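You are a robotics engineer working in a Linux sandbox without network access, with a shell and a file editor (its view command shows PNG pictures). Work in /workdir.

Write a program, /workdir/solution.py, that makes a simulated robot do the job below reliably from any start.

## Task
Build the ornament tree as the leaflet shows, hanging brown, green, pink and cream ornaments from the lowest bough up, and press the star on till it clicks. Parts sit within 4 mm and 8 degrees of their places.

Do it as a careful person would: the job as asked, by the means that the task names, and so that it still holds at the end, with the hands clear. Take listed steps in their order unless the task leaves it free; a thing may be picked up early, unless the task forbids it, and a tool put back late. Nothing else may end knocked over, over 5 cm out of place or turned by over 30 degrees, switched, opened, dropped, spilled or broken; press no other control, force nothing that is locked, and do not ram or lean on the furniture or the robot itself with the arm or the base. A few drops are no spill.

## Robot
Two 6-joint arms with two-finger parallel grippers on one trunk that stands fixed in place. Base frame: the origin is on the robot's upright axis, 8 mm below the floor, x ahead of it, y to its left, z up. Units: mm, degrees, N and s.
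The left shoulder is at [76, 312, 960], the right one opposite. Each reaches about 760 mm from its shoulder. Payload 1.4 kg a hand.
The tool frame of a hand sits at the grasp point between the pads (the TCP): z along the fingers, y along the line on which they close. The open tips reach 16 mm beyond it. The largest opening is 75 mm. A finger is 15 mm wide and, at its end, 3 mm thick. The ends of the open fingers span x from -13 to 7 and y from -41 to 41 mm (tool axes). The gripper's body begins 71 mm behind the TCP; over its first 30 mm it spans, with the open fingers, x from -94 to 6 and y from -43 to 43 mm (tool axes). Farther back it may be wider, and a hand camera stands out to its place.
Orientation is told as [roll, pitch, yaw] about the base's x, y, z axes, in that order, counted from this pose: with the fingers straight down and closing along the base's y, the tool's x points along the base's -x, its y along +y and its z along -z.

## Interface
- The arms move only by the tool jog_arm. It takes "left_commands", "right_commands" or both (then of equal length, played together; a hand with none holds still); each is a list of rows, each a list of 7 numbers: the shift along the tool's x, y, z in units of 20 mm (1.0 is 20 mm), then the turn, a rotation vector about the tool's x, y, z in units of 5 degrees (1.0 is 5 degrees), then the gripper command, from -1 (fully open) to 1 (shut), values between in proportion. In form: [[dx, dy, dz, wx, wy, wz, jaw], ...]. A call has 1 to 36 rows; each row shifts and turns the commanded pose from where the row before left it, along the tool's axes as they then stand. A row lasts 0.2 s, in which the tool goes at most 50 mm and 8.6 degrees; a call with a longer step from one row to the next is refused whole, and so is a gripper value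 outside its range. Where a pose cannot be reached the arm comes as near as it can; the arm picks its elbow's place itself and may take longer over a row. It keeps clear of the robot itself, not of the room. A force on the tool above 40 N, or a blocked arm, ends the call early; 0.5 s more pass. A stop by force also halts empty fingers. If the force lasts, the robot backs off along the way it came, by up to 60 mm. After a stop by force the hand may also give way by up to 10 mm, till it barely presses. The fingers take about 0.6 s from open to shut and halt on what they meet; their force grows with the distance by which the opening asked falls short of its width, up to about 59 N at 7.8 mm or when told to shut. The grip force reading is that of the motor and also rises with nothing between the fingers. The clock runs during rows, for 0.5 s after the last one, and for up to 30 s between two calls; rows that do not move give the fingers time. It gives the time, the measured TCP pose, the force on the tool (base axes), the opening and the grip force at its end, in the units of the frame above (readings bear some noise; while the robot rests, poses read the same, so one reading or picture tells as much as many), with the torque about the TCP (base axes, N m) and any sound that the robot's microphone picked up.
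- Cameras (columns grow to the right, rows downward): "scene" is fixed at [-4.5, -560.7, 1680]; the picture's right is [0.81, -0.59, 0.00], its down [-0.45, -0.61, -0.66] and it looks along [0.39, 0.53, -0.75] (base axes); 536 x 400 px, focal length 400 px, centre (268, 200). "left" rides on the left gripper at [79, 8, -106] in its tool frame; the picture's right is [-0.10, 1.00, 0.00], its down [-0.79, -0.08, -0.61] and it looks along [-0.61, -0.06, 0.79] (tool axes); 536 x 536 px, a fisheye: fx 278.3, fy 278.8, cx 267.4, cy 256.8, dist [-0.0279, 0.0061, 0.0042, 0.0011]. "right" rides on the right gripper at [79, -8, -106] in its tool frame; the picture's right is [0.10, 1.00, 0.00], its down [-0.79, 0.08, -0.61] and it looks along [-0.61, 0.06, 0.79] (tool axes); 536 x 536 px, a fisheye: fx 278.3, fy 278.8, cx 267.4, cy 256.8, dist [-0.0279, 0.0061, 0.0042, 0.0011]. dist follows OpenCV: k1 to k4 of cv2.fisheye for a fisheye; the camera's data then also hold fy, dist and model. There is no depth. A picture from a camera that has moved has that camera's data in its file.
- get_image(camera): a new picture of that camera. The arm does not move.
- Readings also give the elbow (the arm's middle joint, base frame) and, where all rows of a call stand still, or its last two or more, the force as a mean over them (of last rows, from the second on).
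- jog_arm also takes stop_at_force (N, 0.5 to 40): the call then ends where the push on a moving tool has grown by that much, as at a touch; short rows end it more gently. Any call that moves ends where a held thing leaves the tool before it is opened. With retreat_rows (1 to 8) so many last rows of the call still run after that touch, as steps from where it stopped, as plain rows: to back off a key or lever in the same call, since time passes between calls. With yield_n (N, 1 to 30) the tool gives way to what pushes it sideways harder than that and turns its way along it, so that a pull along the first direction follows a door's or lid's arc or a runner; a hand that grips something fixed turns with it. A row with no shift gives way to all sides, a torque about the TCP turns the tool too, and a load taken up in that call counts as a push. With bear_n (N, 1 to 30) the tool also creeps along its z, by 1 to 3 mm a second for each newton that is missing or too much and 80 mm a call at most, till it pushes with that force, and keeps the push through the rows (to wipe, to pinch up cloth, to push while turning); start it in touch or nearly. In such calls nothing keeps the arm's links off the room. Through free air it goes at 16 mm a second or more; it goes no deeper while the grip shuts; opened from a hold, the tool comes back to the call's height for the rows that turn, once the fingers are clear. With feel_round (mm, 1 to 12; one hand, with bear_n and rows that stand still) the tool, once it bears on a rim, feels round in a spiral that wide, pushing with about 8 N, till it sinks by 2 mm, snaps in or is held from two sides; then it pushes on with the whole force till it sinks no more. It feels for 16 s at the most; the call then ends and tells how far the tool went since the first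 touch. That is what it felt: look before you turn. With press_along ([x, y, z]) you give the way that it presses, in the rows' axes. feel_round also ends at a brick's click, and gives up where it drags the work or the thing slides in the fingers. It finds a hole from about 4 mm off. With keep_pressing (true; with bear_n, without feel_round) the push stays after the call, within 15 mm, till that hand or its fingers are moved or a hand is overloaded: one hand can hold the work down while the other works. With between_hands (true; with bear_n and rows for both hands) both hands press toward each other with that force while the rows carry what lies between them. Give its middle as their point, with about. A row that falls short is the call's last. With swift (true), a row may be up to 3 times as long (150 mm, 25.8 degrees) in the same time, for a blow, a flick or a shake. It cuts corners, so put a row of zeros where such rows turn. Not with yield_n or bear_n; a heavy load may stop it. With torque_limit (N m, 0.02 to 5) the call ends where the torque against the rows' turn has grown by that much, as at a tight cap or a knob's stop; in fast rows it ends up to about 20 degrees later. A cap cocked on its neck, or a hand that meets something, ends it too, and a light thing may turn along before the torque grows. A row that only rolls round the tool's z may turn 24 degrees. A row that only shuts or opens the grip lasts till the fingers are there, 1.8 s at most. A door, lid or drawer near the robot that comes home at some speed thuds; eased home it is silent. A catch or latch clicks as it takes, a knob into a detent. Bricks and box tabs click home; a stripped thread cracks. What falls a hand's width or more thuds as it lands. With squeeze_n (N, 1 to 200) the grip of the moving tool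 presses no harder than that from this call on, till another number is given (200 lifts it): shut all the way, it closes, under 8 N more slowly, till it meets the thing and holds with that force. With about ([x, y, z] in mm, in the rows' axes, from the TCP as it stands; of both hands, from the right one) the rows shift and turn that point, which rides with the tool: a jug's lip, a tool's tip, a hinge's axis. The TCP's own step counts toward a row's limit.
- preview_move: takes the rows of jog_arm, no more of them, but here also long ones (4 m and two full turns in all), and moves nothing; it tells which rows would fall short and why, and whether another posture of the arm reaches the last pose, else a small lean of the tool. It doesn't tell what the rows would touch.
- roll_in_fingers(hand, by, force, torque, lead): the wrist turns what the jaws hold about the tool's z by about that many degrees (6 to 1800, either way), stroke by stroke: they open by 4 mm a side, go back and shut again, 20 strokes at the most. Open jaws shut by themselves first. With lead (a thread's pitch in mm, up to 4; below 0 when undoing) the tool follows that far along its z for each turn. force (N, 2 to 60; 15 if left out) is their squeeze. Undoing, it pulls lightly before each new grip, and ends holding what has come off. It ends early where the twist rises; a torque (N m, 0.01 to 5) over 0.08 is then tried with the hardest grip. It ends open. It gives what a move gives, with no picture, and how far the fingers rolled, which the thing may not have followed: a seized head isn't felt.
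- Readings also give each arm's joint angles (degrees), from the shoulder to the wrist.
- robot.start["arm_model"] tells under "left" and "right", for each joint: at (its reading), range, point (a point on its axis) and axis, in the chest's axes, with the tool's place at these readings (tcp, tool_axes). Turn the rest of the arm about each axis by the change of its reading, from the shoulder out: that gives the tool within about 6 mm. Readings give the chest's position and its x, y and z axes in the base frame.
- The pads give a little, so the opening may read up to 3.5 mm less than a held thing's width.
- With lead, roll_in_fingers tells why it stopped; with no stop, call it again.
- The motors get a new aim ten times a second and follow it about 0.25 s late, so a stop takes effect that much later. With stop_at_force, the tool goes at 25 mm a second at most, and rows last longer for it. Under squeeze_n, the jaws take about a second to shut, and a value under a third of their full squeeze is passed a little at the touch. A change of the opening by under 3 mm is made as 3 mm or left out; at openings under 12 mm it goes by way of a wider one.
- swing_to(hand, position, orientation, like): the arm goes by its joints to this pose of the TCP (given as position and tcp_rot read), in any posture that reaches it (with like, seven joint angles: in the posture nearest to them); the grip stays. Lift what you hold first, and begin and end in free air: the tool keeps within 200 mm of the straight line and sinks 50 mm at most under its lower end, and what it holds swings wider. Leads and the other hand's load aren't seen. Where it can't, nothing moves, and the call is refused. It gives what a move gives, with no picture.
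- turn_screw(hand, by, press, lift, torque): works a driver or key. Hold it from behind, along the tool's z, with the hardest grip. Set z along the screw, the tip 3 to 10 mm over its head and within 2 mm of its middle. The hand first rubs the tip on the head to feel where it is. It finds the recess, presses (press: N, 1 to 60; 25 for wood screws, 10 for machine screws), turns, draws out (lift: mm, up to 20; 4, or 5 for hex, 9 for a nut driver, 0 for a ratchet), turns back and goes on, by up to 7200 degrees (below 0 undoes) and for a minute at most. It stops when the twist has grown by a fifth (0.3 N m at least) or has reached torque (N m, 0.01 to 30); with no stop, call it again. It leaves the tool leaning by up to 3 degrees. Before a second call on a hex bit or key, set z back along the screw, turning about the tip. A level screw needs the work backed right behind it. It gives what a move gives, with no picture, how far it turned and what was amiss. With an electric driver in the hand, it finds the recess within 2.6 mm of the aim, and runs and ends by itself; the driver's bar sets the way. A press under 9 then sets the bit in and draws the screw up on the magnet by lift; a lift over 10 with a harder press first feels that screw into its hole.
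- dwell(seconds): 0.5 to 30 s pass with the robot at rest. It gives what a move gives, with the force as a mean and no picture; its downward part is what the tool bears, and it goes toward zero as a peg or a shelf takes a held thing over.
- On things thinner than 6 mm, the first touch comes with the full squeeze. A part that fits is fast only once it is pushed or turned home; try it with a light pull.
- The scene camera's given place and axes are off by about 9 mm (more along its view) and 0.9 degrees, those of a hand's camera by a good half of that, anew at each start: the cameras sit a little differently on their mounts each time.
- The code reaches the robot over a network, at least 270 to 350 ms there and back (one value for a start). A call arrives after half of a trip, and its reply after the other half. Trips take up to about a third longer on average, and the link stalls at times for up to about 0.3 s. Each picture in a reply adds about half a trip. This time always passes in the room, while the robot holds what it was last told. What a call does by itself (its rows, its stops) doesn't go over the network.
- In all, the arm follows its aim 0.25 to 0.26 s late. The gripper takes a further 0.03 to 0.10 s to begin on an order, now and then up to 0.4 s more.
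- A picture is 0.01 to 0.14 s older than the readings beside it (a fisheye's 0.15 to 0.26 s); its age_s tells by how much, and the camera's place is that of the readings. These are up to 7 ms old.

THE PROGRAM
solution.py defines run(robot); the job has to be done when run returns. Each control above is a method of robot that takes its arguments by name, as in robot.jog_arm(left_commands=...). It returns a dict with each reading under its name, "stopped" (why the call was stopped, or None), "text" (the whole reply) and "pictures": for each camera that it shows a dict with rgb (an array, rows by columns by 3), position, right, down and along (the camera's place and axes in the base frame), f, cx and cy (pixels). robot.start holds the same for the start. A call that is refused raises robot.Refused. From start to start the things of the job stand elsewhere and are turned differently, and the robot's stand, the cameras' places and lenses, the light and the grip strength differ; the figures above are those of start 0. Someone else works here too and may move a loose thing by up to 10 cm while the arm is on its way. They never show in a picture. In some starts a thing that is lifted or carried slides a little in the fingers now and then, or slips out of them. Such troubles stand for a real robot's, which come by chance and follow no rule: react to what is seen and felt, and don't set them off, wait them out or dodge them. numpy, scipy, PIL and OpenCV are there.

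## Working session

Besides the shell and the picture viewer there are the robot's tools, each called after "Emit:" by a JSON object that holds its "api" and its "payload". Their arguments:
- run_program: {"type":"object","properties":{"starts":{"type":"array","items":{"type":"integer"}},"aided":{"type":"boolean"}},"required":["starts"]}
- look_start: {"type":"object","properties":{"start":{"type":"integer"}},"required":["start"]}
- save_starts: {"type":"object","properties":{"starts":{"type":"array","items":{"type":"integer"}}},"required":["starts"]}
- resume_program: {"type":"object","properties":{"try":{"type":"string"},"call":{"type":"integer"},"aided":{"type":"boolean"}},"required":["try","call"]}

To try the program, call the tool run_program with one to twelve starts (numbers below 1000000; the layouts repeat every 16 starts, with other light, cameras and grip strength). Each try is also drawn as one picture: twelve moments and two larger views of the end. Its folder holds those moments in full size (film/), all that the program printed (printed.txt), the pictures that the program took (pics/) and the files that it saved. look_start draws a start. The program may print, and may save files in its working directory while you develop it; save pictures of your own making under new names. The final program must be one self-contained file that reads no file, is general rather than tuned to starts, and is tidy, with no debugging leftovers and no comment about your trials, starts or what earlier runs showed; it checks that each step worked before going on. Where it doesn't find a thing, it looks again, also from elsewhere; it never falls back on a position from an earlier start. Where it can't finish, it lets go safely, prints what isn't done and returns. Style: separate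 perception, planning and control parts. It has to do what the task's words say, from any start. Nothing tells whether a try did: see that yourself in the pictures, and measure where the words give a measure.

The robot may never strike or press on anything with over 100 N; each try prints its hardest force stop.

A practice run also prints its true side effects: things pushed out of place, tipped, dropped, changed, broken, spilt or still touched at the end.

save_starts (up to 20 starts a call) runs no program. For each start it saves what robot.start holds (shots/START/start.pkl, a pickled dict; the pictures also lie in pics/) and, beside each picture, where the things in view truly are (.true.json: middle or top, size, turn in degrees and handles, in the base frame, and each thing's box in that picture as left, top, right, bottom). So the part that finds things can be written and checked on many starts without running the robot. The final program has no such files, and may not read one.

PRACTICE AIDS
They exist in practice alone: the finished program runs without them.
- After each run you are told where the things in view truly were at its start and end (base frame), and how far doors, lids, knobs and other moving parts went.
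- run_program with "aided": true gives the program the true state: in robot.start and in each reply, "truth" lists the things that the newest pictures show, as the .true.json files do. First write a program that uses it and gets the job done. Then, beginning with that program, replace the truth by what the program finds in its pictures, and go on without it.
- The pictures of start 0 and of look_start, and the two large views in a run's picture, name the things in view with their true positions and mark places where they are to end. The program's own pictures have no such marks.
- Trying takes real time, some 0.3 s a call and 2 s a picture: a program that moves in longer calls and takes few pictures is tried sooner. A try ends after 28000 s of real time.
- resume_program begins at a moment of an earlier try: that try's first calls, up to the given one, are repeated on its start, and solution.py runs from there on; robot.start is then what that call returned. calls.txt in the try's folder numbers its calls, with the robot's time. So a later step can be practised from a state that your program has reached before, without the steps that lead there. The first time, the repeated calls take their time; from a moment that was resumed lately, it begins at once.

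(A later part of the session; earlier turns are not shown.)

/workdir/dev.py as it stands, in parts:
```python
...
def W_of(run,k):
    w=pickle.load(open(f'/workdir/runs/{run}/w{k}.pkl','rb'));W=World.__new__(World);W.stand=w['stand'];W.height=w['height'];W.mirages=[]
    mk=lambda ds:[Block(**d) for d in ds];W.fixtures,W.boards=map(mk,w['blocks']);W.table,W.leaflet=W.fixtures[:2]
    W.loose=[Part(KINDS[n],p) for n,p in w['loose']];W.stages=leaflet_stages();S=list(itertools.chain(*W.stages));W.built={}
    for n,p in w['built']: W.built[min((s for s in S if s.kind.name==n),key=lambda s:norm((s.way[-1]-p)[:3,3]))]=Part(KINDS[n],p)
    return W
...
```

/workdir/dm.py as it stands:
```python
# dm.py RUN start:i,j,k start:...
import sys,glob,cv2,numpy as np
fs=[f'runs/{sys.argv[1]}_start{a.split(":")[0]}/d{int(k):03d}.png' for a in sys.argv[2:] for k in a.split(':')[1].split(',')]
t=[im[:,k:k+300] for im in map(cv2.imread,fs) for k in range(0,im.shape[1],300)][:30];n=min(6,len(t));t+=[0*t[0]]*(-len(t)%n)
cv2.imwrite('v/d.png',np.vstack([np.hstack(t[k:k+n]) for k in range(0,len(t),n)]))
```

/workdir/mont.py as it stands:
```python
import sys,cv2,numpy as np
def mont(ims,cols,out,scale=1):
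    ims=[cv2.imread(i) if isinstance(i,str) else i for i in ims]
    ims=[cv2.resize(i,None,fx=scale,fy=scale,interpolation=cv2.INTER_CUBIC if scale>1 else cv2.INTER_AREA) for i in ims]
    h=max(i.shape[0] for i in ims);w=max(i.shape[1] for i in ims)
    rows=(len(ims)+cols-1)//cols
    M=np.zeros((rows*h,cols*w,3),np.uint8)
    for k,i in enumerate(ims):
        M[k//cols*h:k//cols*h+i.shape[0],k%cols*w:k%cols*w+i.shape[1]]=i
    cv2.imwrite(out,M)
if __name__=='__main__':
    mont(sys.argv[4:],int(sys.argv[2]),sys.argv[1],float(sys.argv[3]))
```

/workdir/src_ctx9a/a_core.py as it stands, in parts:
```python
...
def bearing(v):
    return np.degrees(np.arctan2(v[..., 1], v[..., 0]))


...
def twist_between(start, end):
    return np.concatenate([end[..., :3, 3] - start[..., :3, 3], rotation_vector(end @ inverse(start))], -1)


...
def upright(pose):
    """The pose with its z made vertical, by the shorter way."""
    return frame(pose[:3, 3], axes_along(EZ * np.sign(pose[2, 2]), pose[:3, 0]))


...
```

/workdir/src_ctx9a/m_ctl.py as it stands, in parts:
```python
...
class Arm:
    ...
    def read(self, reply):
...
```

```bash
cd /workdir && cat src/d_fit.py
```

```text
# =============================================================================
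# Perception: fitting shapes to pictures
# =============================================================================

# How far (shift, turn) a picture's reckoned pose may be off.
EXACT, STEADY, ROAMING, OTHER_ARM = (0.01, 0.01), (0.7, 0.1), (1.5, 0.3), (2.0, 0.3)
AROUND = np.array([(1, 0), (0, 1), (-1, 0), (0, -1)])


class Solid:
    """A convex piece of a shape."""

    def __init__(self, material, corners):
        hull = ConvexHull(corners)
        self.material, self.corners = material, hull.points[hull.vertices]
        self.planes = np.unique(hull.equations.round(4), axis=0)
        self.centre = (self.corners.min(0) + self.corners.max(0)) / 2
        self.radius = norm(self.corners - self.centre).max()

    def entry(self, eye, rays):
        """How far each ray goes before it enters; infinite if it passes by."""
        distance = np.full(len(rays), np.inf)
        near = np.flatnonzero(norm(np.cross(self.centre - eye, rays)) < self.radius)
        slope = rays[near] @ self.planes[:, :3].T + 1e-12
        crossing = -(self.planes[:, :3] @ eye + self.planes[:, 3]) / slope
        enter, leave = np.where(slope < 0, crossing, 0).max(1), np.where(slope > 0, crossing, np.inf).min(1)
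        distance[near] = np.where(enter < leave, enter, np.inf)
        return distance


def silhouette(corners, eye, spacing):
    """Points on the outline of a convex piece, and the outward direction at each."""
    local = (corners - eye) @ axes_along(unit(corners - eye).mean(0))
    order = cv2.convexHull(np.float32(1000 * local[:, :2] / local[:, 2:]), returnPoints=False).ravel()
    points, tangents = along_line(corners[np.r_[order, order[0]]], spacing)
    return points, unit(np.cross(tangents, points - eye))


@dataclass(eq=False)
class Shape:
    """How a thing looks: convex solids, gold wires, the rims of dark holes and upright creases."""

    solids: list
    wires: list = ()
    holes: list = ()
    creases: list = ()

    def solids_along(self, eye, rays):
        """The solids that any of the rays passes near."""
        toward, radii = np.array([solid.centre for solid in self.solids]) - eye, [solid.radius for solid in self.solids]
        return itertools.compress(self.solids, norm(np.cross(toward[:, None], rays)).min(1) < radii)

    def marks(self, eye, spacing):
        """(material, points, outward directions) of the lines that an eye could see."""
        marks = [(solid.material, *silhouette(solid.corners, eye, spacing)) for solid in self.solids if solid.material]
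        for wire in self.wires:
            points, tangents = along_line(wire, spacing / 2)
            marks.append(("wire", points, unit(np.cross(tangents, points - eye))))
        for rim, other in zip(self.holes, self.holes[::-1]):
            points, outward = silhouette(rim, eye, spacing / 2)
            beyond = eye + (points - eye) * (other[0, 2] - eye[2]) / (rim[0, 2] - eye[2])
            through = (abs(beyond[:, :2]).max(1) < other[0, 0]) & (other is not rim)
            marks.append(("edge", points[through], outward[through]))
            if angle(eye - rim.mean(0), rim.mean(0)) < 64 and through.mean() < 0.7:
                marks.append(("hole", points[~through], outward[~through]))
        for crease in self.creases:
            if abs(wrap(bearing(eye) - bearing(crease[0]))) < 33:
                points, tangents = along_line(crease, spacing)
                marks.append(("edge", points, unit(np.cross(tangents, points - eye))))
        return marks


@dataclass
class Guess:
    """A shape's supposed pose and its spread (shift, turn) along some axes; in shade, its colours count for less.

    Fitting tells what share of its lines were seen, in all and by material, and how much speaks for it.
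    """

    shape: Shape
    pose: np.ndarray
    spread: tuple = (0.01,) * 6
    axes: np.ndarray = field(default_factory=lambda: np.eye(3))
    shade: float = 0.0
    support: float = 0.0
    seen: dict = field(default_factory=dict)
    evidence: float = 0.0

    @property
    def merit(self):
        return np.mean([self.support, *self.seen.values()])


def hand_screen(picture):
    """The hand that took a picture: it hides things, and another camera can make out the ends of its fingers."""
    return Guess(Shape([Solid(*piece) for piece in hand_pieces(picture.hand, picture.opening)]), picture.tool)


def visible_marks(guess, guesses, picture):
    """A guess's marks that nothing hides and that stand out from what lies behind them."""
    eye = apply(inverse(guess.pose), picture.eye)
    for material, points, outward in guess.shape.marks(eye, np.clip(norm(eye) / 90, 1.3, 3.5)):
        beside = apply(guess.pose, points + 0.5 * outward)
        rays, depth = unit(beside - picture.eye), norm(beside - picture.eye)
        clear = (sample(picture.free, picture.project(beside)[:, None] + 2 * AROUND).min(1) > 0) & (depth > 35)
        nearest, leeway = np.full(len(rays), np.inf), np.zeros(len(rays))
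        for other in guesses if clear.any() else ():
            local = apply(inverse(other.pose), picture.eye), rays @ other.pose[:3, :3]
            for solid in other.shape.solids_along(*local):
                entry = solid.entry(*local)
                leeways = {solid.material or "grey": 60, "hole": -5, "edge": -18 if guess.shape.holes else -2}
                leeway[entry < nearest] = leeways.get(material, 1)
                nearest = np.minimum(nearest, entry)
        clear &= nearest > depth + leeway
        if clear.any():
            yield material, points[clear], outward[clear]


def find_lines(picture, material, shade, pixels, across, scale, reach):
    """Offset (in pixels) and strength of the best edge or wire within reach on each search line."""
    half = np.clip(1.2 * scale + 1.3, 2, 10)
    span = int(2 * reach + 2 * half) + 8
    offsets = np.arange(-span, span + 1) / 2
    lines = pixels[:, None] + across[:, None] * offsets[:, None]
    aside = across[:, None, ::-1] * [0.7, -0.7]
    colours = (sample(picture.colours, lines + aside) + sample(picture.colours, lines - aside)) / 2

    def at(values, offset):
        return np.roll(values, -round(2 * offset), 1)

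    if material == "wire":
        yellow = ndimage.gaussian_filter1d(colours @ YELLOW, max(scale, 0.8), 1)
        response = yellow - (at(yellow, half) + at(yellow, -half)) / 2
        rise = np.maximum(yellow - np.maximum(at(yellow, half), at(yellow, -half)), 0)
        strength = rise ** 2 / (rise ** 2 + 0.07 ** 2)
    else:
        step = at(colours, 1) - at(colours, -1)
        response = norm(step - 0.55 * step.mean(-1, keepdims=True))
        contrast = response / (colours.mean(-1) + 0.5)
        strength = contrast ** 2 / (contrast ** 2 + 0.05 ** 2)
    if material in MATERIALS:
        like = sample(picture.likeness[material], lines) / 255
        inside, outside = (at(like, -1.5) + at(like, -2.5)) / 2, (at(like, 2) + at(like, 3)) / 2
        strength *= np.sqrt(np.maximum(inside, shade)) * (step.sum(-1) > 0 if material == "hole" else 1 - 0.75 * outside)
    free = sample(picture.free, lines) > 0
    before, after = at(response, -0.5), at(response, 0.5)
    strength *= (response > before) & (response >= after) & at(free, 2.5) & at(free, -2.5) & (abs(offsets) <= reach)
    best = np.arange(len(pixels)), (strength * np.exp(-(offsets / reach) ** 2)).argmax(1)
    shift = (after - before)[best] / (4 * (2 * response - before - after)[best] + 1e-9)
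    return offsets[best[1]] + np.clip(shift, -0.25, 0.25), strength[best]


def fit(guesses, pictures, reach, wobble=STEADY, screens=()):
    """Moves the guesses till their lines lie on those of the pictures; gives each picture's corrected pose."""
    first, starts = 6 * len(guesses), [guess.pose for guess in guesses]
    swell = first + 6 * len(pictures)
    # The state holds a twist for each guess and each picture, and by how much blur swells each outline.
    spreads = [*(guess.spread for guess in guesses), np.broadcast_to(wobble, (len(pictures), 2)).repeat(3),
               [0.1] * len(guesses) * len(pictures)]
    stiffness = np.diag(np.concatenate(spreads) ** -2.0)
    axes = linalg.block_diag(*(guess.axes for guess in guesses for _ in range(2)))
    stiffness[:first, :first] = axes @ stiffness[:first, :first] @ axes.T
    state, views = np.zeros(len(stiffness)), [picture.twin() for picture in pictures]
    reaches = np.repeat(np.geomspace(reach, 1.0, 2 + int(np.log2(reach))), 3)
    for round_, reach in enumerate(reaches):
        if round_ % 3 == 0:
            marks = [(g, v, *mark) for g, guess in enumerate(guesses) for v, view in enumerate(views)
                     for mark in visible_marks(guess, [*guesses, *screens], view)]
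        normal, slope = stiffness.copy(), -stiffness @ state
        tally = [{} for _ in guesses]
        for g, v, material, points, outward in marks:
            pose, view = guesses[g].pose, views[v]
            places = apply(pose, points)
            pixels, by_place, by_camera = pixel_slopes(view, places)
            along = (by_place @ np.cross(outward @ pose[:3, :3].T, places - view.eye)[..., None])[..., 0]
            across = unit(along[:, ::-1] * [-1, 1])
            scales = view.lens[0] / norm(places - view.eye)
            scale = np.median(scales)
            within = np.clip(reach * scale, 2.0, 40)
            miss, strength = find_lines(view, material, guesses[g].shade, pixels, across, scale, within)
            rows = np.zeros((len(miss), len(state)))
            by_shift = (across[:, None] @ by_place)[:, 0]
            rows[:, 6 * g:6 * g + 6] = np.hstack([by_shift, np.cross(np.radians(places - pose[:3, 3]), by_shift)])
            rows[:, first + 6 * v:first + 6 * v + 6] = (across[:, None] @ by_camera)[:, 0, :6]
            rows[:, swell + g * len(views) + v] = material not in ("wire", "hole", "edge")
            noise = np.hypot(0.65, ROUGHNESS.get(material, 0.15) * scales)
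            weight = strength / (1 + (miss / np.maximum(within / 3, noise)) ** 2) / noise ** 2
            normal += rows.T @ (rows * weight[:, None])
            slope += rows.T @ (weight * miss)
            hits = (strength > 0.25) * np.exp(-0.3 * (miss / noise) ** 2)
            tally[g][material] = tally[g].get(material, 0) + np.array([hits.sum(), len(hits)])
        state += np.linalg.solve(normal, slope)
        for g, guess in enumerate(guesses):
            guess.pose = nudged(starts[g], state[6 * g:6 * g + 6])
        for v, view in enumerate(views):
            view.move_to(nudged(pictures[v].pose, state[first + 6 * v:first + 6 * v + 6]))
        state[swell:] = 0
    for g, guess in enumerate(guesses):
        hits, count = sum(tally[g].values(), np.array([0, 5]))
        guess.support, guess.evidence = hits / count, hits - 0.3 * count
        guess.seen = {material: hits / (count + 3) for material, (hits, count) in tally[g].items() if material != "edge"}
    return views


def best_fit(rivals, pictures, reach, wobble=STEADY, screens=()):
    """The one of several guesses at the same thing that fits best."""
    for guess in rivals:
        fit([guess], pictures, reach, wobble, screens)
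    return max(rivals, key=lambda guess: guess.merit)
```

```bash
cd /workdir && for s in 24 25 26 27 60 29 30 31 34; do grep -h -A1 -E "^shot [0-9]+ examine .* fir" runs/023_start$s/log.txt | grep rivals | sed "s/^/$s/"; done; for s in 16 17 18 19 20 21 22 23; do grep -h -A1 -E "^shot [0-9]+ examine .* fir" runs/020_start$s/log.txt | grep rivals | sed "s/^/$s/"; done | cut -c1-120
```

```text
24   rivals [0.7  0.39 0.67 0.37 0.85 0.38 0.75 0.35] [-1.6 -2.   4.  -0.1 -2.5 -0.3]
24   rivals [0.82 0.47 0.8  0.43 0.78 0.4  0.82 0.43] [-0.8 -0.9  3.3  1.   6.2 -0. ]
24   rivals [0.86 0.38 0.7  0.33 0.86 0.36 0.7  0.31] [-0.3 -0.   1.1  0.7 -3.7  0.2]
24   rivals [0.87 0.52 0.72 0.55 0.87 0.39 0.72 0.28] [-0.7  1.3  1.6  0.5 -8.5  0.3]
24   rivals [0.82 0.19 0.42 0.35 0.82 0.19 0.42 0.34] [ 0.4  1.  -0.7  0.7  0.7 -0.1]
24   rivals [0.93 0.2  0.54 0.14 0.93 0.2  0.54 0.19] [ 0.6  0.6  0.3 -0.7 -0.9 -0. ]
24   rivals [0.84 0.24 0.44 0.34 0.84 0.24 0.44 0.34] [-1.   0.8 -0.2  0.6  0.1  0.2]
24   rivals [0.92 0.29 0.54 0.17 0.92 0.44 0.54 0.18] [-0.5  0.6  0.2  0.2 -0.6 -0.1]
25   rivals [0.65 0.32 0.67 0.35 0.67 0.39 0.65 0.35] [  -0.4    0.8   -1.2  -27.9 -169.1    1.5]
26   rivals [0.85 0.41 0.79 0.4  0.76 0.42 0.73 0.46] [-0.7 -0.3  2.3 -0.2 -4.5 -0.2]
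26   rivals [0.64 0.4  0.81 0.49 0.81 0.49 0.64 0.38] [ -0.9   0.3   1.9  16.7 178.8   1.1]
26   rivals [0.8  0.42 0.6  0.47 0.8  0.47 0.6  0.42] [  0.   -0.3   1.2  -1.1   0.8 179.9]
26   rivals [0.83 0.41 0.74 0.4  0.83 0.3  0.73 0.33] [-1.5 -1.6  2.4  1.5  5.8 -0.4]
27   rivals [0.81 0.37 0.73 0.41 0.81 0.4  0.73 0.37] [   1.     2.4    0.2   -7.4   -0.2 -179.6]
27   rivals [0.79 0.45 0.66 0.38 0.79 0.37 0.66 0.43] [  0.3   0.9   2.2 -28.3  -3.9 177.4]
27   rivals [0.87 0.38 0.84 0.4  0.84 0.33 0.87 0.41] [ 0.3  0.9  0.  -1.   5.2  0.1]
27   rivals [0.83 0.32 0.67 0.34 0.83 0.29 0.67 0.36] [ 1.7  1.5  1.2 -0.4  3.7 -0. ]
60   rivals [0.86 0.52 0.67 0.37 0.85 0.36 0.67 0.53] [-0.9  0.8  1.2  0.6 -3.6  0. ]
60   rivals [0.83 0.51 0.65 0.41 0.83 0.41 0.65 0.52] [ -1.    0.3   1.9   8.5   1.5 179.8]
60   rivals [0.87 0.48 0.71 0.42 0.87 0.4  0.72 0.47] [  1.1   0.3   0.8   9.6   1.7 179.6]
60   rivals [0.87 0.25 0.67 0.38 0.87 0.3  0.67 0.38] [-0.7 -1.2  2.2 -0.4 -2.2 -0.5]
29   rivals [0.85 0.38 0.73 0.32 0.84 0.29 0.73 0.36] [-1.6  1.2  1.9  0.7 -3.3 -0.1]
29   rivals [0.81 0.31 0.65 0.38 0.81 0.38 0.66 0.32] [-0.6  0.2  1.1 -0.  -1.2 -0.2]
29   rivals [0.82 0.28 0.62 0.37 0.82 0.32 0.63 0.36] [-1.3  0.   2.9  0.1  0.2  0.1]
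29   rivals [0.84 0.4  0.67 0.31 0.85 0.39 0.67 0.39] [-2.1 -0.4  2.   0.3 -0.4  0. ]
30   rivals [0.78 0.43 0.63 0.33 0.78 0.34 0.64 0.43] [-0.2 -1.3  0.1  0.3 -2.7 -0.4]
30   rivals [0.75 0.35 0.54 0.34 0.75 0.35 0.57 0.33] [-1.2  0.5  1.2  0.  -1.1 -0.1]
30   rivals [0.77 0.35 0.55 0.42 0.77 0.35 0.57 0.42] [-0.7 -0.9  2.4  0.4 -1.6  0. ]
30   rivals [0.84 0.36 0.67 0.36 0.84 0.36 0.67 0.35] [-1.3  0.6  0.4  0.9 -4.3  0.2]
31   rivals [0.58 0.39 0.73 0.34 0.58 0.29 0.59 0.33] [   0.4   -1.3    0.8  -36.5 -174.3    1. ]
34   rivals [0.83 0.56 0.64 0.43 0.82 0.31 0.63 0.4 ] [-2.8  0.4  3.4  0.1  0.9 -0.2]
34   rivals [0.82 0.45 0.69 0.51 0.82 0.45 0.7  0.5 ] [ 0.4  0.6 -0.2 -1.2  0.2  0.2]
34   rivals [0.79 0.31 0.64 0.28 0.78 0.27 0.64 0.3 ] [-1.4  0.   0.8  0.1 -1.  -0.1]
34   rivals [0.81 0.38 0.63 0.43 0.81 0.37 0.63 0.42] [ 0.1  1.7 -2.1  0.4 -5.5 -0. ]
34   rivals [0.81 0.32 0.59 0.38 0.81 0.33 0.59 0.36] [-0.4  0.1  1.1  1.3 -2.5  0.3]
16   rivals [0.77 0.42 0.63 0.38 0.77 0.34 0.63 0.39] [ -2.8   1.2   1.7   5.9  -0.1 179.7]
16   rivals [0.79 0.33 0.74 0.38 0.74 0.38 0.79 0.33] [-2.7  1.2  1.8  0.1 -0.2  0.1]
16   rivals [0.8  0.29 0.63 0.36 0.8  0.29 0.63 0.35] [-2.6  2.2 -0.1  0.4  1.   0.3]
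16   rivals [0.82 0.3  0.69 0.29 0.82 0.32 0.68 0.36] [-1.9  1.5 -0.1  0.6  1.6  0.3]
17   rivals [0.77 0.44 0.66 0.54 0.77 0.45 0.65 0.53] [-2.4 -0.5  1.  -1.1 -2.7 -0.2]
17   rivals [0.87 0.48 0.66 0.33 0.86 0.36 0.65 0.47] [-0.4 -1.3  1.6 -0.9 -2.8 -0.1]
17   rivals [0.83 0.26 0.67 0.32 0.83 0.26 0.67 0.31] [-0.2 -0.5  0.6 -0.2 -1.   0.1]
17   rivals [0.88 0.37 0.8  0.41 0.88 0.38 0.81 0.42] [ 0.1 -0.8  0.2  2.1  2.4  0.5]
18   rivals [0.82 0.46 0.71 0.4  0.6  0.46 0.5  0.37] [-0.3  0.6  2.8  0.8 -4.4  0.1]
18   rivals [0.37 0.3  0.29 0.4  0.86 0.39 0.66 0.49] [  22.8   -3.9  -22.2 -142.4   19.9  -87.6]
19   rivals [0.8  0.41 0.72 0.42 0.5  0.35 0.37 0.31] [-0.7  1.   1.4 -1.2 -4.2 -0.5]
19   rivals [0.8  0.44 0.59 0.37 0.8  0.45 0.59 0.38] [ 0.2  1.5  1.9 -1.3 -4.9  0. ]
19   rivals [0.79 0.38 0.51 0.37 0.79 0.38 0.61 0.36] [-1.3  0.8  3.5 -0.7 12.7 -1.1]
19   rivals [0.81 0.4  0.56 0.38 0.8  0.35 0.57 0.35] [-0.7  0.9  1.5  1.4 11.1  0. ]
20   rivals [0.87 0.53 0.68 0.45 0.87 0.53 0.68 0.44] [-1.2  0.9  1.9  0.7 -1.5 -0.2]
20   rivals [0.71 0.44 0.71 0.38 0.78 0.29 0.82 0.43] [ 0.9 -2.2  0.5  1.  -0.7  0. ]
20   rivals [0.8  0.37 0.6  0.39 0.8  0.37 0.6  0.4 ] [-0.9  1.   0.5  1.6 -2.6  0.3]
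20   rivals [0.9  0.48 0.73 0.3  0.9  0.48 0.73 0.33] [-1.  -0.6  2.   0.1  2.3  0.2]
21   rivals [0.78 0.41 0.65 0.38 0.78 0.41 0.65 0.38] [-0.7  0.9  1.  -0.8 -4.  -0.1]
21   rivals [0.79 0.34 0.72 0.37 0.57 0.39 0.56 0.45] [-0.9  1.9 -0.   1.7  8.3  0.2]
21   rivals [0.85 0.31 0.69 0.27 0.84 0.37 0.69 0.29] [-0.7  0.3  2.   1.1  3.2  0. ]
21   rivals [0.85 0.41 0.66 0.28 0.85 0.38 0.67 0.34] [-0.6 -0.4  2.6 -0.2 -7.   0.2]
22   rivals [0.75 0.35 0.62 0.38 0.62 0.35 0.75 0.37] [  -1.9    0.8    1.6    9.2   -0.6 -179.7]
22   rivals [0.77 0.38 0.59 0.36 0.77 0.39 0.59 0.37] [-1.2  0.8  1.9  0.2 -2.7  0.1]
22   rivals [0.81 0.33 0.63 0.37 0.81 0.37 0.63 0.37] [-0.7  0.5  0.2  1.1  8.2 -0.1]
22   rivals [0.82 0.4  0.61 0.4  0.82 0.39 0.62 0.39] [ -0.6   0.4   0.4  -7.9   2.5 179.7]
23   rivals [0.78 0.31 0.62 0.45 0.77 0.44 0.62 0.39] [ 0.2  2.1  2.1  0.7 -4.2 -0.2]
23   rivals [0.79 0.41 0.78 0.42 0.78 0.41 0.8  0.42] [ 1.4  1.8  0.4 -0.  -2.8 -0. ]
23   rivals [0.85 0.39 0.69 0.33 0.85 0.31 0.69 0.4 ] [ -0.    2.1   2.3   1.5  -1.2 179.6]
23   rivals [0.85 0.3  0.68 0.37 0.85 0.29 0.67 0.31] [ 0.9 -0.1  2.2  0.3  0.6  0.1]
```

```bash
cd /workdir && sed -n 1005,1037p runs/023_start29/log.txt | cut -c1-170; echo; sed -n 915,995p runs/023_start27/log.txt | grep -v -E "^  [0-9]+ [lr] n" | cut -c1-170
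```

```text
HOVER [-0.6  1.3  0.3  0.9  0.2  0.4]
  1998 l n5  [445.4 211.3 938.5] lead [-0.6 -1.1  0.5  0.4 -0.1  0. ] F [4. 0. 2.] w 40.0 
  1999 l n4  [444.3 211.1 927.7] lead [-0.2 -1.2 -0.2  0.2 -0.   0.1] F [3. 2. 0.] w 40.0 
  2000 l n1  [444.3 211.3 927.6] lead [-0.2 -1.4 -0.1  0.3 -0.   0. ] F [0. 0. 0.] w 55.0 
  2003 l n8  [444.4 256.3 967.3] lead [-0.8 -0.  -0.7  0.3  0.   0. ] F [-3. -1. -1.] w 55.0 
  2008 r n22  [ 221.9 -431.7 1102.5] lead [-3.2  3.8 -1.8  0.1  0.1 -0. ] F [ 2. -0. -0.] w 55.0 
   trip 3 0 top 997.0 
  2013 l n20  [359.2 223.3 991.7] lead [-0.8 -1.3  0.7 -0.1  0.1 -0.1] F [0. 0. 0.] w 55.0 
   trip 3 0 top 1085.0 
  2022 l n36  [ 461.4  230.7 1032.7] lead [-0.6 -0.9 -0.4  0.6 -0.4 -0.1] F [1. 1. 1.] w 55.0 
  2026 l n16  [ 498.3  243.3 1029.2] lead [-0.2 -1.  -0.   0.6 -0.2 -0.1] F [4. 2. 0.] w 55.0 
   limb 0.62 [-0.2 -0.  -0.   0.  -0.  -0. ]
   limb 0.74 [ 0.2  0.1  0.2 -0.1  0.1 -0.9]
shot 108 confirm 0.74 cream0.84 wood0.50 wire0.67 | 0.61 wood0.65 walnut0.63 fir0.59 wire0.61 | 0.77 fir0.84 wire0.61
   rivals [0.69 0.69 0.69] [-0.3  1.7  1.1 -1.3 -0.9  4.2]
CONFIRM [ 1.4 -0.9  1.1  0.2  1.6  4.2]
===== star 2026.3 316 14:58:46
  2034 l n21  [306.  437.5 827.3] lead [-1.9 -0.9  0.9  0.3  0.6  0.2] F [-0. -0.  0.] w 55.0 
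  2038 l n9  [306.3 398.1 801.7] lead [-1.  -0.4  0.6  0.6  0.2  0.2] F [-0.  1.  0.] w 55.0 
shot 109 examine 0.85 gold0.86
   rivals [0.85 0.85] [ 0.7 -0.9  0.8  2.6 -1.2 -0.6]
PICK 1 -7.5 0 [-11.  11.  15.] [ 0.81 -0.    0.59] [ 0.3  -0.86 -0.41]
  2042 l n1  [306.2 397.7 801.4] lead [-0.9  0.   0.9  0.5  0.2  0.3] F [-2. -0.  2.] w 46.1 
   trip 3 0 top 812.0 
  2046 l n15  [235.8 474.5 811.6] lead [-1.  -0.   1.1  0.1 -0.1 -0.1] F [ 0. -1. -0.] w 46.1 
shot 110 take 0.84 gold0.85
   rivals [0.84] [ 0.1 -0.1  0.5  0.2 -0.   0.3]
  2049 l n6  [246.7 466.9 769.8] lead [-0.8 -0.6  0.8 -0.1  0.   0. ] F [0. 1. 1.] w 46.1 
!!2051 l n1 {'squeeze_n': 200} [247.6 464.1 770.9] lead [-1.8  2.2 -0.3  0.9  0.4 -0.2] F [-0.  0.  1.] w 0.0 heard: thud, thud
  2052 l n1  [245.  466.1 769.9] lead [ 0.9  0.2  0.7  0.2 -0.6  0.1] F [-1. -2.  1.] w 46.4 
  2054 l n6  [240.3 481.3 810.3] lead [-1.5  0.   2.7  0.6 -0.  -0.2] F [-0.  0. -0.] w 46.4 
Trying again: the left hand missed the star.
===== star 2054.3 319 14:59:03

   rivals [0.84 0.84 0.22 0.21 0.84] [ 0.6  0.9  0.   0.5  0.7 -0. ]
   rivals [0.84] [ 0.   0.  -0.1  0.  -0.   0. ]
shot 101 aim_at 0.82 fir0.78 wire0.85 hole0.85 | 0.52 wood0.77 walnut0.04 fir0.42 wire0.41 | 0.72 grey0.75
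   inhand [ 0.   0.   0.7 -0.1 -0.   0.9] discord [ 1.4  1.4 -2.1]
   limb 0.44 [-0.4 -0.2  0.2  0.1 -0.1 -0.1]
HOVER [ 4.4  0.6 -2.3 -0.4 -0.6  1.2]
shot 102 aim_at 0.80 fir0.75 wire0.85 hole0.83 | 0.52 wood0.79 walnut0.01 fir0.42 wire0.40 | 0.73 grey0.75
   inhand [ 0.  0. -0. -0. -0.  0.] discord [ 1.8 -1.7 -0.2]
   limb 0.44 [-0.4 -0.1  0.2  0.1 -0.1 -0.1]
HOVER [ 2.9 -1.9 -0.8 -0.2 -0.4 -0.3]
shot 103 aim_at 0.81 fir0.78 wire0.84 hole0.82 | 0.53 wood0.80 walnut0.00 fir0.42 wire0.40 | 0.72 grey0.75
   inhand [-0.  0.  0. -0. -0. -0.] discord [-0.2  0.  -0. ]
   limb 0.44 [-0.1 -0.   0.1  0.  -0.1 -0. ]
HOVER [-0.2  0.8 -0.5 -0.   0.  -0.2]
shot 104 aim_at 0.84 fir0.85 wire0.89 hole0.58 | 0.47 wood0.80 walnut0.74 fir0.34 wire0.27 | 0.54 grey0.56
   inhand [ 0.1  0.   0.1 -0.3 -0.3 -0.9] discord [-1.3  1.3  0.7]
   limb 0.54 [-0.7 -1.   0.   0.  -0.1  0.5]
ENTRY [  0.5   1.2 -13.2  -0.6  -0.6  -2.9]
SEAT [-0.8  0.1 -0.3  0.   0.1  0.3]
   limb 0.54 [-4.9  1.3  1.6 -0.5 -1.1 -0.6]
shot 105 confirm 0.83 fir0.75 wire0.94 | 0.54 wood0.18 walnut0.83 fir0.65 wire0.49
   rivals [0.84 0.84 0.84 0.84 0.84] [ 6.2 -1.7 -2.   0.8  2.8 -1. ]
CONFIRM [ 6.4  0.  -2.   0.   2.9 -1. ]
Trying again: the shortest bough is not in its place.
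shot 106 square_up 0.54 wood0.65 walnut0.67 fir0.48 wire0.47
   rivals [0.2  0.22 0.21 0.24 0.26 0.31 0.54 0.56 0.56 0.56 0.56 0.29 0.27 0.25 0.25 0.24 0.23 0.23] [ 4.2 -0.6 -1.5 -0.4 -0.  81. ]
   rivals [0.52 0.3  0.22 0.21 0.21 0.24 0.26 0.28 0.27 0.25 0.22 0.22 0.21 0.22 0.25 0.45 0.46 0.46] [ -0.2   0.4   1.4  -0.4   0.1 -13.9]
   trip 4 0 top 1060.0 
shot 107 square_up 0.45 wood0.59 walnut0.61 fir0.33 wire0.46
   rivals [0.23 0.24 0.25 0.26 0.28 0.29 0.42 0.48 0.49 0.48 0.46 0.27 0.25 0.26 0.24 0.25 0.25 0.25] [ 0.7  0.6  1.5 -0.8  0.5 79.2]
Trying again: the post is not to be seen.
```

```bash
cd /workdir && grep -E "^(shot [0-9]+ (confirm|square)|CONFIRM|=====)" runs/023_start27/log.txt | cut -c1-170; python3 - <<'E'
exec(open('dev.py').read())
run='023_start27'
print(sorted(glob.glob(f'runs/{run}/w*.pkl')))
for k in range(1,14):
    W=W_of(run,k);print(k,W.stand[:3,3],round(bearing(W.stand[:3,0]),1),[round(bearing(p.pose[:3,0]),1) for p in W.built.values() if p.kind.family=='bough'],[twist_between(upright(p.pose),p.pose)[3:5].round(1) for p in W.built.values() if p.kind.family=='bough'],[p.pose[:3,3].round(1) for p in W.built.values() if p.kind.family=='bough'])
E
sed -n 40,80p dev.py; python3 dm.py 023 27:101,104,105,106
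```

```text
shot 0 square_up 0.75 wood0.84 walnut0.83
===== trunk 150.1 59 14:22:55
shot 6 confirm 0.58 walnut0.59 | 0.73 wood0.88 walnut0.53
CONFIRM [-1.7  1.2 -2.5  0.9  1.9  4. ]
shot 7 square_up 0.76 wood0.85 walnut0.72
===== longest bough 262.6 99 14:26:22
shot 18 confirm 0.77 fir0.74 wire0.91 | 0.77 wood0.85 walnut0.74
CONFIRM [0.9 0.6 0.4 2.9 0.9 0.2]
===== brown ball 455.3 119 14:29:44
shot 24 confirm 0.71 brown0.93 wood0.52 wire0.47 | 0.58 wood0.80 walnut0.47 | 0.67 fir0.70 wire0.53
CONFIRM [ 1.8 -0.1 -1.1 -0.3  3.  -9.3]
===== brown ball 541.5 129 14:31:05
shot 36 confirm 0.70 brown0.91 wood0.51 wire0.48 | 0.49 walnut0.38 wood0.74 | 0.41 fir0.39 wire0.50
CONFIRM [ 1.2  4.9  0.9 -4.3  0.1 13.8]
===== bead 740.1 153 14:34:51
shot 42 confirm 0.88 wood0.90 | 0.73 wood0.88 walnut0.75 fir0.65 wire0.63
CONFIRM [-1.1  2.  -2.7  1.3  1.  -5.2]
===== long bough 824.1 163 14:36:28
shot 50 confirm 0.82 fir0.79 wire0.93 | 0.73 wood0.85 walnut0.79 fir0.50 wire0.33
CONFIRM [ 0.9 -0.6 -0.1  0.1  2.7  0. ]
===== green ball 947.0 177 14:38:56
shot 55 confirm 0.82 green0.86 wood0.70 wire0.77 | 0.61 wood0.32 walnut0.50 fir0.82 wire0.62 | 0.82 fir0.83 wire0.79
CONFIRM [ 0.5 -2.9 -0.7 -0.2  4.5  1.7]
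===== green ball 1012.0 187 14:40:06
shot 64 confirm 0.74 green0.93 wood0.60 wire0.51 | 0.43 wood0.71 walnut0.40 fir0.18 wire0.42 | 0.77 fir0.82 wire0.61
CONFIRM [-2.2 -0.6  0.7 -0.  -0.1  1.3]
===== bead 1154.7 203 14:42:37
shot 71 confirm 0.80 wood0.82 | 0.50 wood0.73 walnut0.74 fir0.29 wire0.31
CONFIRM [ 0.6 -2.   0.   2.1  0.4 -1.6]
===== short bough 1245.3 216 14:44:26
shot 79 confirm 0.82 fir0.79 wire0.91 | 0.45 wood0.76 walnut0.78 fir0.26 wire0.22
CONFIRM [-0.  -0.8  0.6  1.5 -0.1 -2.6]
===== pink drop 1353.3 230 14:46:37
shot 85 confirm 0.74 pink0.84 wood0.55 wire0.65 | 0.44 wood0.68 walnut0.57 fir0.26 wire0.42 | 0.72 fir0.74 wire0.66
CONFIRM [-0.3 -1.6  0.2 -4.5  0.1  0.4]
===== pink drop 1437.8 243 14:47:59
shot 90 confirm 0.79 pink0.83 wood0.67 wire0.76 | 0.60 wood0.81 walnut0.80 fir0.36 wire0.43 | 0.84 fir0.87 wire0.73
CONFIRM [-1.7  0.5  0.7  1.4  0.3 -8.6]
===== bead 1510.5 252 14:49:07
shot 96 confirm 0.88 wood0.90 | 0.56 wood0.67 walnut0.79 fir0.45 wire0.52
CONFIRM [ 3.7  0.2 -1.7 -0.4  0.2 -3.8]
===== shortest bough 1603.7 265 14:50:42
shot 105 confirm 0.83 fir0.75 wire0.94 | 0.54 wood0.18 walnut0.83 fir0.65 wire0.49
CONFIRM [ 6.4  0.  -2.   0.   2.9 -1. ]
shot 106 square_up 0.54 wood0.65 walnut0.67 fir0.48 wire0.47
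shot 107 square_up 0.45 wood0.59 walnut0.61 fir0.33 wire0.46
shot 108 square_up 0.57 wood0.65 walnut0.75 fir0.54 wire0.49
shot 109 square_up 0.56 wood0.65 walnut0.67 fir0.50 wire0.51
shot 110 square_up 0.55 wood0.64 walnut0.63 fir0.50 wire0.49
shot 111 square_up 0.54 wood0.58 walnut0.76 fir0.48 wire0.53
shot 112 square_up 0.56 wood0.66 walnut0.68 fir0.52 wire0.43
shot 113 square_up 0.45 wood0.57 walnut0.75 fir0.32 wire0.46
['runs/023_start27/w1.pkl', 'runs/023_start27/w10.pkl', 'runs/023_start27/w11.pkl', 'runs/023_start27/w12.pkl', 'runs/023_start27/w13.pkl', 'runs/023_start27/w2.pkl', 'runs/023_start27/w3.pkl', 'runs/023_start27/w4.pkl', 'runs/023_start27/w5.pkl', 'runs/023_start27/w6.pkl', 'runs/023_start27/w7.pkl', 'runs/023_start27/w8.pkl', 'runs/023_start27/w9.pkl']
1 [415.81  55.59 977.59] -20.5 [] [] []
2 [413.47  62.8  977.92] -21.0 [np.float64(0.2)] [array([0., 0.])] [array([   0. ,    0. , -148.5])]
3 [412.93  63.87 980.15] -21.0 [np.float64(-2.6)] [array([-0.9, -1.1])] [array([  -2.4,   -5.8, -150.3])]
4 [409.92  61.11 982.9 ] -20.8 [np.float64(1.0)] [array([0.5, 1.7])] [array([   2. ,    0.5, -152.3])]
5 [414.13  62.35 980.78] -21.8 [np.float64(1.0)] [array([0.5, 1.7])] [array([   2. ,    0.5, -152.3])]
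6 [411.68  63.98 978.16] -20.0 [np.float64(1.0), np.float64(90.0)] [array([0.5, 1.7]), array([0., 0.])] [array([   2. ,    0.5, -152.3]), array([   0. ,    0. , -101.5])]
7 [404.32  64.62 982.99] -20.4 [np.float64(1.0), np.float64(89.6)] [array([0.5, 1.7]), array([ 2. , -0.1])] [array([   2. ,    0.5, -152.3]), array([   3.5,    3. , -103.9])]
8 [411.49  64.84 979.05] -19.7 [np.float64(1.0), np.float64(88.8)] [array([0.5, 1.7]), array([0.7, 1.5])] [array([   2. ,    0.5, -152.3]), array([   4.9,   -2.3, -104.1])]
9 [411.04  63.74 977.95] -17.5 [np.float64(1.0), np.float64(88.8)] [array([0.5, 1.7]), array([0.7, 1.5])] [array([   2. ,    0.5, -152.3]), array([   4.9,   -2.3, -104.1])]
10 [415.38  64.82 977.64] -15.4 [np.float64(1.0), np.float64(88.8), np.float64(177.4)] [array([0.5, 1.7]), array([0.7, 1.5]), array([0., 0.])] [array([   2. ,    0.5, -152.3]), array([   4.9,   -2.3, -104.1]), array([  0. ,   0. , -54.5])]
11 [414.46  64.28 978.58] -17.9 [np.float64(1.0), np.float64(88.8), np.float64(179.4)] [array([0.5, 1.7]), array([0.7, 1.5]), array([-0.3, -2.1])] [array([   2. ,    0.5, -152.3]), array([   4.9,   -2.3, -104.1]), array([ -0.1,  -0.4, -54.5])]
12 [412.79  64.23 978.19] -16.7 [np.float64(1.0), np.float64(88.8), np.float64(178.2)] [array([0.5, 1.7]), array([0.7, 1.5]), array([-0.3,  0.3])] [array([   2. ,    0.5, -152.3]), array([   4.9,   -2.3, -104.1]), array([  2.3,  -0.8, -54.3])]
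13 [408.23  63.44 980.93] -15.3 [np.float64(1.0), np.float64(88.8), np.float64(178.2)] [array([0.5, 1.7]), array([0.7, 1.5]), array([-0.3,  0.3])] [array([   2. ,    0.5, -152.3]), array([   4.9,   -2.3, -104.1]), array([  2.3,  -0.8, -54.3])]
    T={}
    for f in glob.glob(f'/workdir/shots/{s}/pics/*.true.json'):
        for t in json.load(open(f))['things']: T[(t['name'],*t['centre'])]=t
    return list(T.values())
def true_places(s,kind,T):
    t=truth(s);st=[x for x in t if 'stand' in x['name']][0];d=T[:3,3]-np.add(st['centre'],[0,0,112.5])
    w=kind.name.split();return [(x['centre']+d,x['yaw'],x['tilt']) for x in t if all(a in x['name'].split() for a in w) and (kind is not TRUNK or 'turned' in x['name'])]
def world(s): return pickle.load(open(f'/workdir/cal/w{s}.pkl','rb'))
def edges(b):
    if b.cylinder: return apply(b.pose,circle(b.half[0],16)+b.half[2]*EZ)
    c=mirrored(b.half);return apply(b.pose,np.concatenate([np.linspace(p,q,30) for p,q in itertools.combinations(c,2) if (p!=q).sum()==1]))
def snapped(s):
    W=world(s)
    for p in W.loose:
        if p.kind.family=='bough' or angle(p.pose[:3,2],EZ)<8: p.pose=frame([*p.place[:2],W.height+18+{'bough':14,'bead':17.5,'trunk':32.5,'ornament':22}[p.kind.family]])@turn(EZ,bearing(p.pose[:3,0]))
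    K={k.name:k for k in KIT}
    for p in W.loose: p.kind=K[p.kind.name]
    return W

KINDS={k.name:k for k in KIT}
def P(run,k): return pics(f'/workdir/runs/{run}/p{k}.pkl')[0]
def pairs(run):
    """(holder picture, other picture) taken one after the other"""
    n=len(glob.glob(f'/workdir/runs/{run}/p[0-9]*.pkl'));A=[P(run,k) for k in range(22,n)];k=0
    while k<len(A)-1:
        a,b=A[k],A[k+1]
        if a.load and not b.load and a.hand!=b.hand and norm(b.eye-a.tool[:3,3])<300 and angle(a.tool[:3,3]-b.eye,b.pose[:3,2])<60: yield a,b;k+=1
        k+=1
def spot_of(a):
    if len(a.load)>2: return a.load[2]
    return inverse(a.load[1])[:3,3]*{'bough':EX,'trunk':EZ,'star':EZ}.get(KINDS[a.load[0]].family,0)
def survey_pics(run,n=18):
    A=[P(run,k) for k in range(n)]
    for p in A:
        for k in ('free','colours','likeness'): vars(p).pop(k,None)
    return A
def W_of(run,k):
    w=pickle.load(open(f'/workdir/runs/{run}/w{k}.pkl','rb'));W=World.__new__(World);W.stand=w['stand'];W.height=w['height'];W.mirages=[]
    mk=lambda ds:[Block(**d) for d in ds];W.fixtures,W.boards=map(mk,w['blocks']);W.table,W.leaflet=W.fixtures[:2]
    W.loose=[Part(KINDS[n],p) for n,p in w['loose']];W.stages=leaflet_stages();S=list(itertools.chain(*W.stages));W.built={}
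    for n,p in w['built']: W.built[min((s for s in S if s.kind.name==n),key=lambda s:norm((s.way[-1]-p)[:3,3]))]=Part(KINDS[n],p)
```

View /workdir/v/d.png

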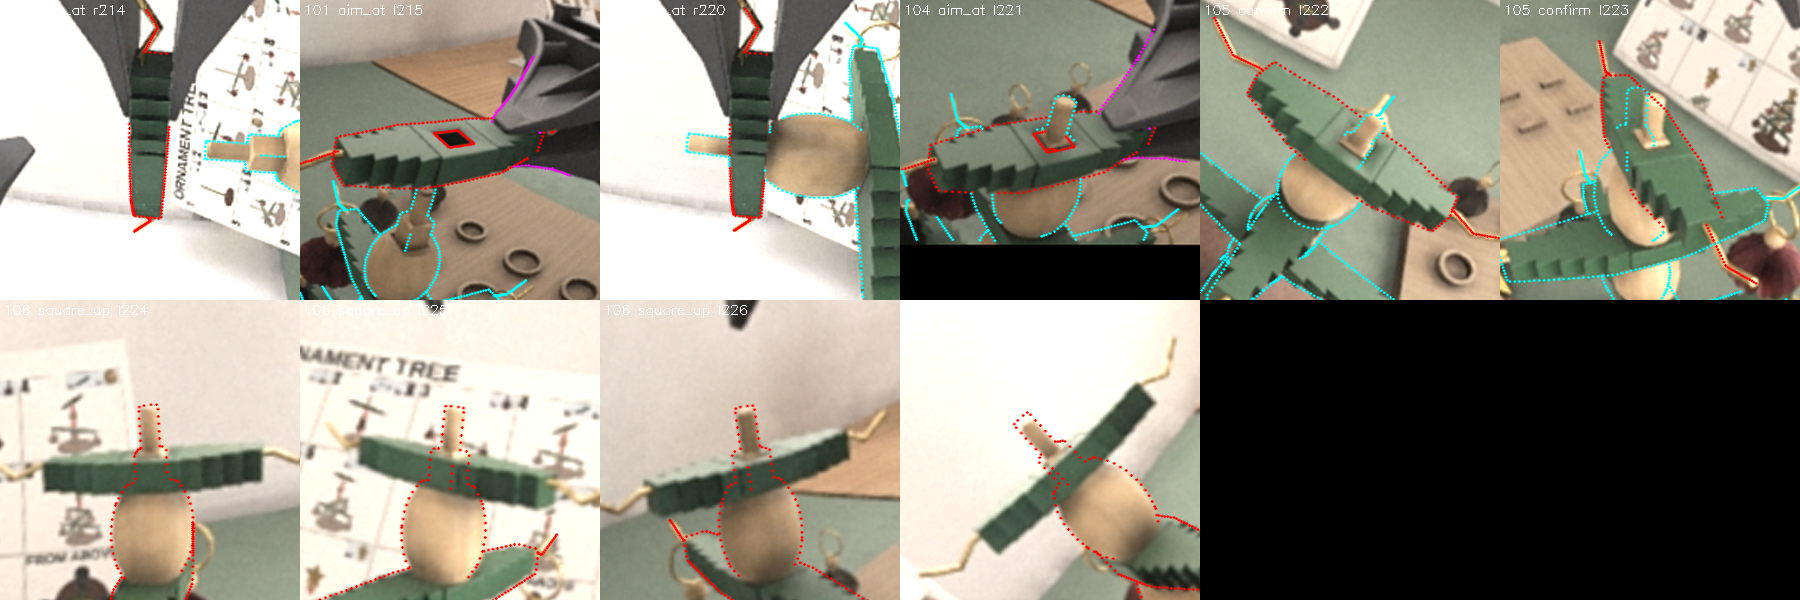

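```bash
cd /workdir && sed -n 955,1008p runs/023_start24/log.txt | grep -v -E "^  [0-9]+ [lr] n[0-9][0-9] " | cut -c1-170 | head -40; for r in 020 023; do for d in runs/${r}_start*; do awk '/===== star/{f=1} f&&/^PICK|squeeze_n/{print}' $d/log.txt | head -2 | cut -c1-150 | sed -E 's/lead.*F/F/' | tr '\n' ' '; echo; done; done; python3 dm.py 023 29:109,110 24:$(grep -E "^shot [0-9]+ (examine|take)" runs/023_start24/log.txt | tail -6 | head -4| awk '{print $2}' | paste -sd,)
```

```text
   trip 3 0 top 887.0 
shot 100 examine 0.86 fir0.81 wire0.97 hole0.84
   rivals [0.87 0.52 0.72 0.55 0.87 0.39 0.72 0.28] [-0.7  1.3  1.6  0.5 -8.5  0.3]
PICK 1 -6.0 0 [-1.  0. 12.] [0. 1. 0.] [-0.03  0.   -1.  ]
  1968 l n1  [279.3 637.4 795.2] lead [ 1.8  0.1 -0.3 -0.  -0.1 -0.1] F [ 0.  4. -2.] w 35.7 
   trip 3 0 top 840.0 
shot 101 take 0.83 fir0.81 wire0.94 hole0.65
   rivals [0.81] [ 1.4  0.3 -0.5  0.1  0.1 -0.2]
  1975 l n6  [326.4 611.2 778.6] lead [ 1.1  1.3 -1.9  0.1 -0.2 -0.4] F [ 0. -0.  0.] w 35.7 
  1976 l n1  [326.7 611.4 776.6] lead [ 0.7  1.7 -0.8  0.2 -0.3 -0.3] F [-4. -5.  1.] w 35.7 
  1977 l n1 {'squeeze_n': 200} [326.2 612.4 776.9] lead [ 1.2  0.7 -1.1  0.1 -0.2 -0.4] F [-1. -0.  1.] w 23.0 
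  1979 l n7  [326.1 612.9 818.8] lead [ 1.4  0.8  1.1  0.2 -0.3 -0.4] F [ 1.  0. -1.] w 23.0 
PASS -4.1 [-36.   1.  -0.] [0. 0. 1.] [ 0.99 -0.16  0.  ]
!!1982 l n20  [418.3 527.4 830.6] lead [0. 0. 0. 0. 0. 0.] F [2. 2. 1.] w 0.0 stopped in row 4 (left hand): the held thing left the tool; the commanded pose is now the me
Trying again: the shortest bough slipped out of the left hand.
  1983 l n1  [419.1 528.1 831.4] lead [-0.7 -0.7 -0.8  0.   0.   0. ] F [-2. -1.  0.] w 11.0 
===== shortest bough 1983.0 360 14:55:52
  1988 r n2  [ 222.2 -428.4 1100.6] lead [-1.4  1.   0.3  0.4 -0.  -0.6] F [0. 0. 0.] w 74.9 
  1989 l n1  [ 217.2  430.1 1103.3] lead [-1.9 -0.9 -1.3  0.   0.2 -0. ] F [ 0. -1.  0.] w 75.0 
  1992 l n7  [ 296.6  378.1 1065.5] lead [-1.   0.1 -0.5 -0.1  0.2  0.1] F [ 0.  1. -1.] w 75.0 
  1998 l n8  [ 450.3  271.6 1090. ] lead [-1.3  0.1 -0.2  0.3 -0.2  0.2] F [-3.  1. -4.] w 75.0 
  2005 l n8  [ 349.4  412.6 1094.8] lead [-0.7 -1.2  0.9 -0.1 -0.1 -0.2] F [ 2. -0.  1.] w 75.0 
  2035 r n1  [ 222.2 -428.4 1100.6] lead [-1.4  1.   0.3  0.4 -0.  -0.6] F [1. 1. 1.] w 74.9 
  2037 r n7  [ 302.2 -385.5 1058.5] lead [-0.6  1.8  1.7  0.2 -0.  -0.6] F [-1.  0. -1.] w 74.9 
  2044 r n8  [ 454.1 -258.  1088.6] lead [ 2.  -1.7  2.9  0.1 -0.3 -0.7] F [-1. -1. -0.] w 74.9 
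  2050 r n8  [ 360.6 -393.3 1094.2] lead [-1.7 -0.5  1.7  0.3 -0.5 -0.1] F [ 0.  0. -2.] w 74.9 
shot 102 examine 0.80 fir0.72 wire0.94
   rivals [0.82 0.19 0.42 0.35 0.82 0.19 0.42 0.34] [ 0.4  1.  -0.7  0.7  0.7 -0.1]
Trying again: found no way to take the shortest bough to its place.
===== shortest bough 2098.6 375 14:57:24
PICK 1 -4.0 0 [ -2.   6. -44.] [-0.92 -0.39  0.  ] [ 0.32 -0.76  0.57]   2257 l n1 {'squeeze_n': 200} [363.3 414.4 783.6] F [-1.  0.  1.] w 18.9  
PICK 1 -4.6 0 [ -4.   9. -43.] [0.93 0.37 0.  ] [ 0.32 -0.8   0.51]   1865 l n1 {'squeeze_n': 200} [410.2 452.5 764.4] F [-1. -1.  1.] w 18.6  

PICK 1 -4.8 0 [ -5.   8. -44.] [0.87 0.5  0.  ] [ 0.41 -0.71  0.57]   1786 l n1 {'squeeze_n': 200} [384.6 298.4 753.9] F [-1.  1.  1.] w 18.6  
PICK 1 -4.0 0 [  1.   4. -43.] [-0.99  0.15  0.  ] [-0.09 -0.62  0.78]   1774 l n1 {'squeeze_n': 200} [208.7 521.2 776.6] F [-1. -1.  3.] w 18.6  
PICK 1 -3.6 0 [  0.   8. -43.] [-1.    0.04  0.  ] [-0.04 -0.94  0.33]   2260 l n1 {'squeeze_n': 200} [301.2 395.2 789.3] F [-1.  0.  0.] w 18.5  
PICK 1 -3.6 0 [ -1.   4. -46.] [-0.97 -0.24  0.  ] [ 0.12 -0.49  0.87]   1969 l n1 {'squeeze_n': 200} [193.3 513.4 781. ] F [-1.  0.  3.] w 18.6  
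PICK 1 -4.2 0 [ -3.   8. -39.] [-0.95 -0.3   0.  ] [ 0.29 -0.91  0.29]   2309 l n1 {'squeeze_n': 200} [524.8 383.1 768.8] F [-2.  0. -0.] w 18.9  


PICK 1 -5.9 0 [  0.  10. -42.] [-1.    0.01  0.  ] [-0.01 -0.98  0.18]   2230 l n1 {'squeeze_n': 200} [334.2 556.3 787.9] F [ 0. -0. -0.] w 18.4  

PICK 1 -7.5 0 [-11.  11.  15.] [ 0.81 -0.    0.59] [ 0.3  -0.86 -0.41] !!2051 l n1 {'squeeze_n': 200} [247.6 464.1 770.9] F [-0.  0.  1.] w 0.0 heard: thud, thud 
PICK 1 -5.1 0 [ -1.  11. -38.] [1.   0.08 0.  ] [ 0.08 -1.    0.02]   2238 l n1 {'squeeze_n': 200} [215.6 421.2 774.8] F [ 1.  0. -0.] w 17.6  

PICK 1 -4.6 0 [  5.   8. -37.] [-0.87  0.48  0.  ] [-0.46 -0.83  0.33]   2586 l n1 {'squeeze_n': 200} [199.9 522.9 754. ] F [ 1. -1.  1.] w 18.9  
PICK 1 -4.4 0 [ -1.  10. -39.] [1.   0.08 0.  ] [ 0.07 -0.93  0.35]   2333 l n1 {'squeeze_n': 200} [436.1 341.8 777.5] F [ 2. -0.  0.] w 18.5  
```

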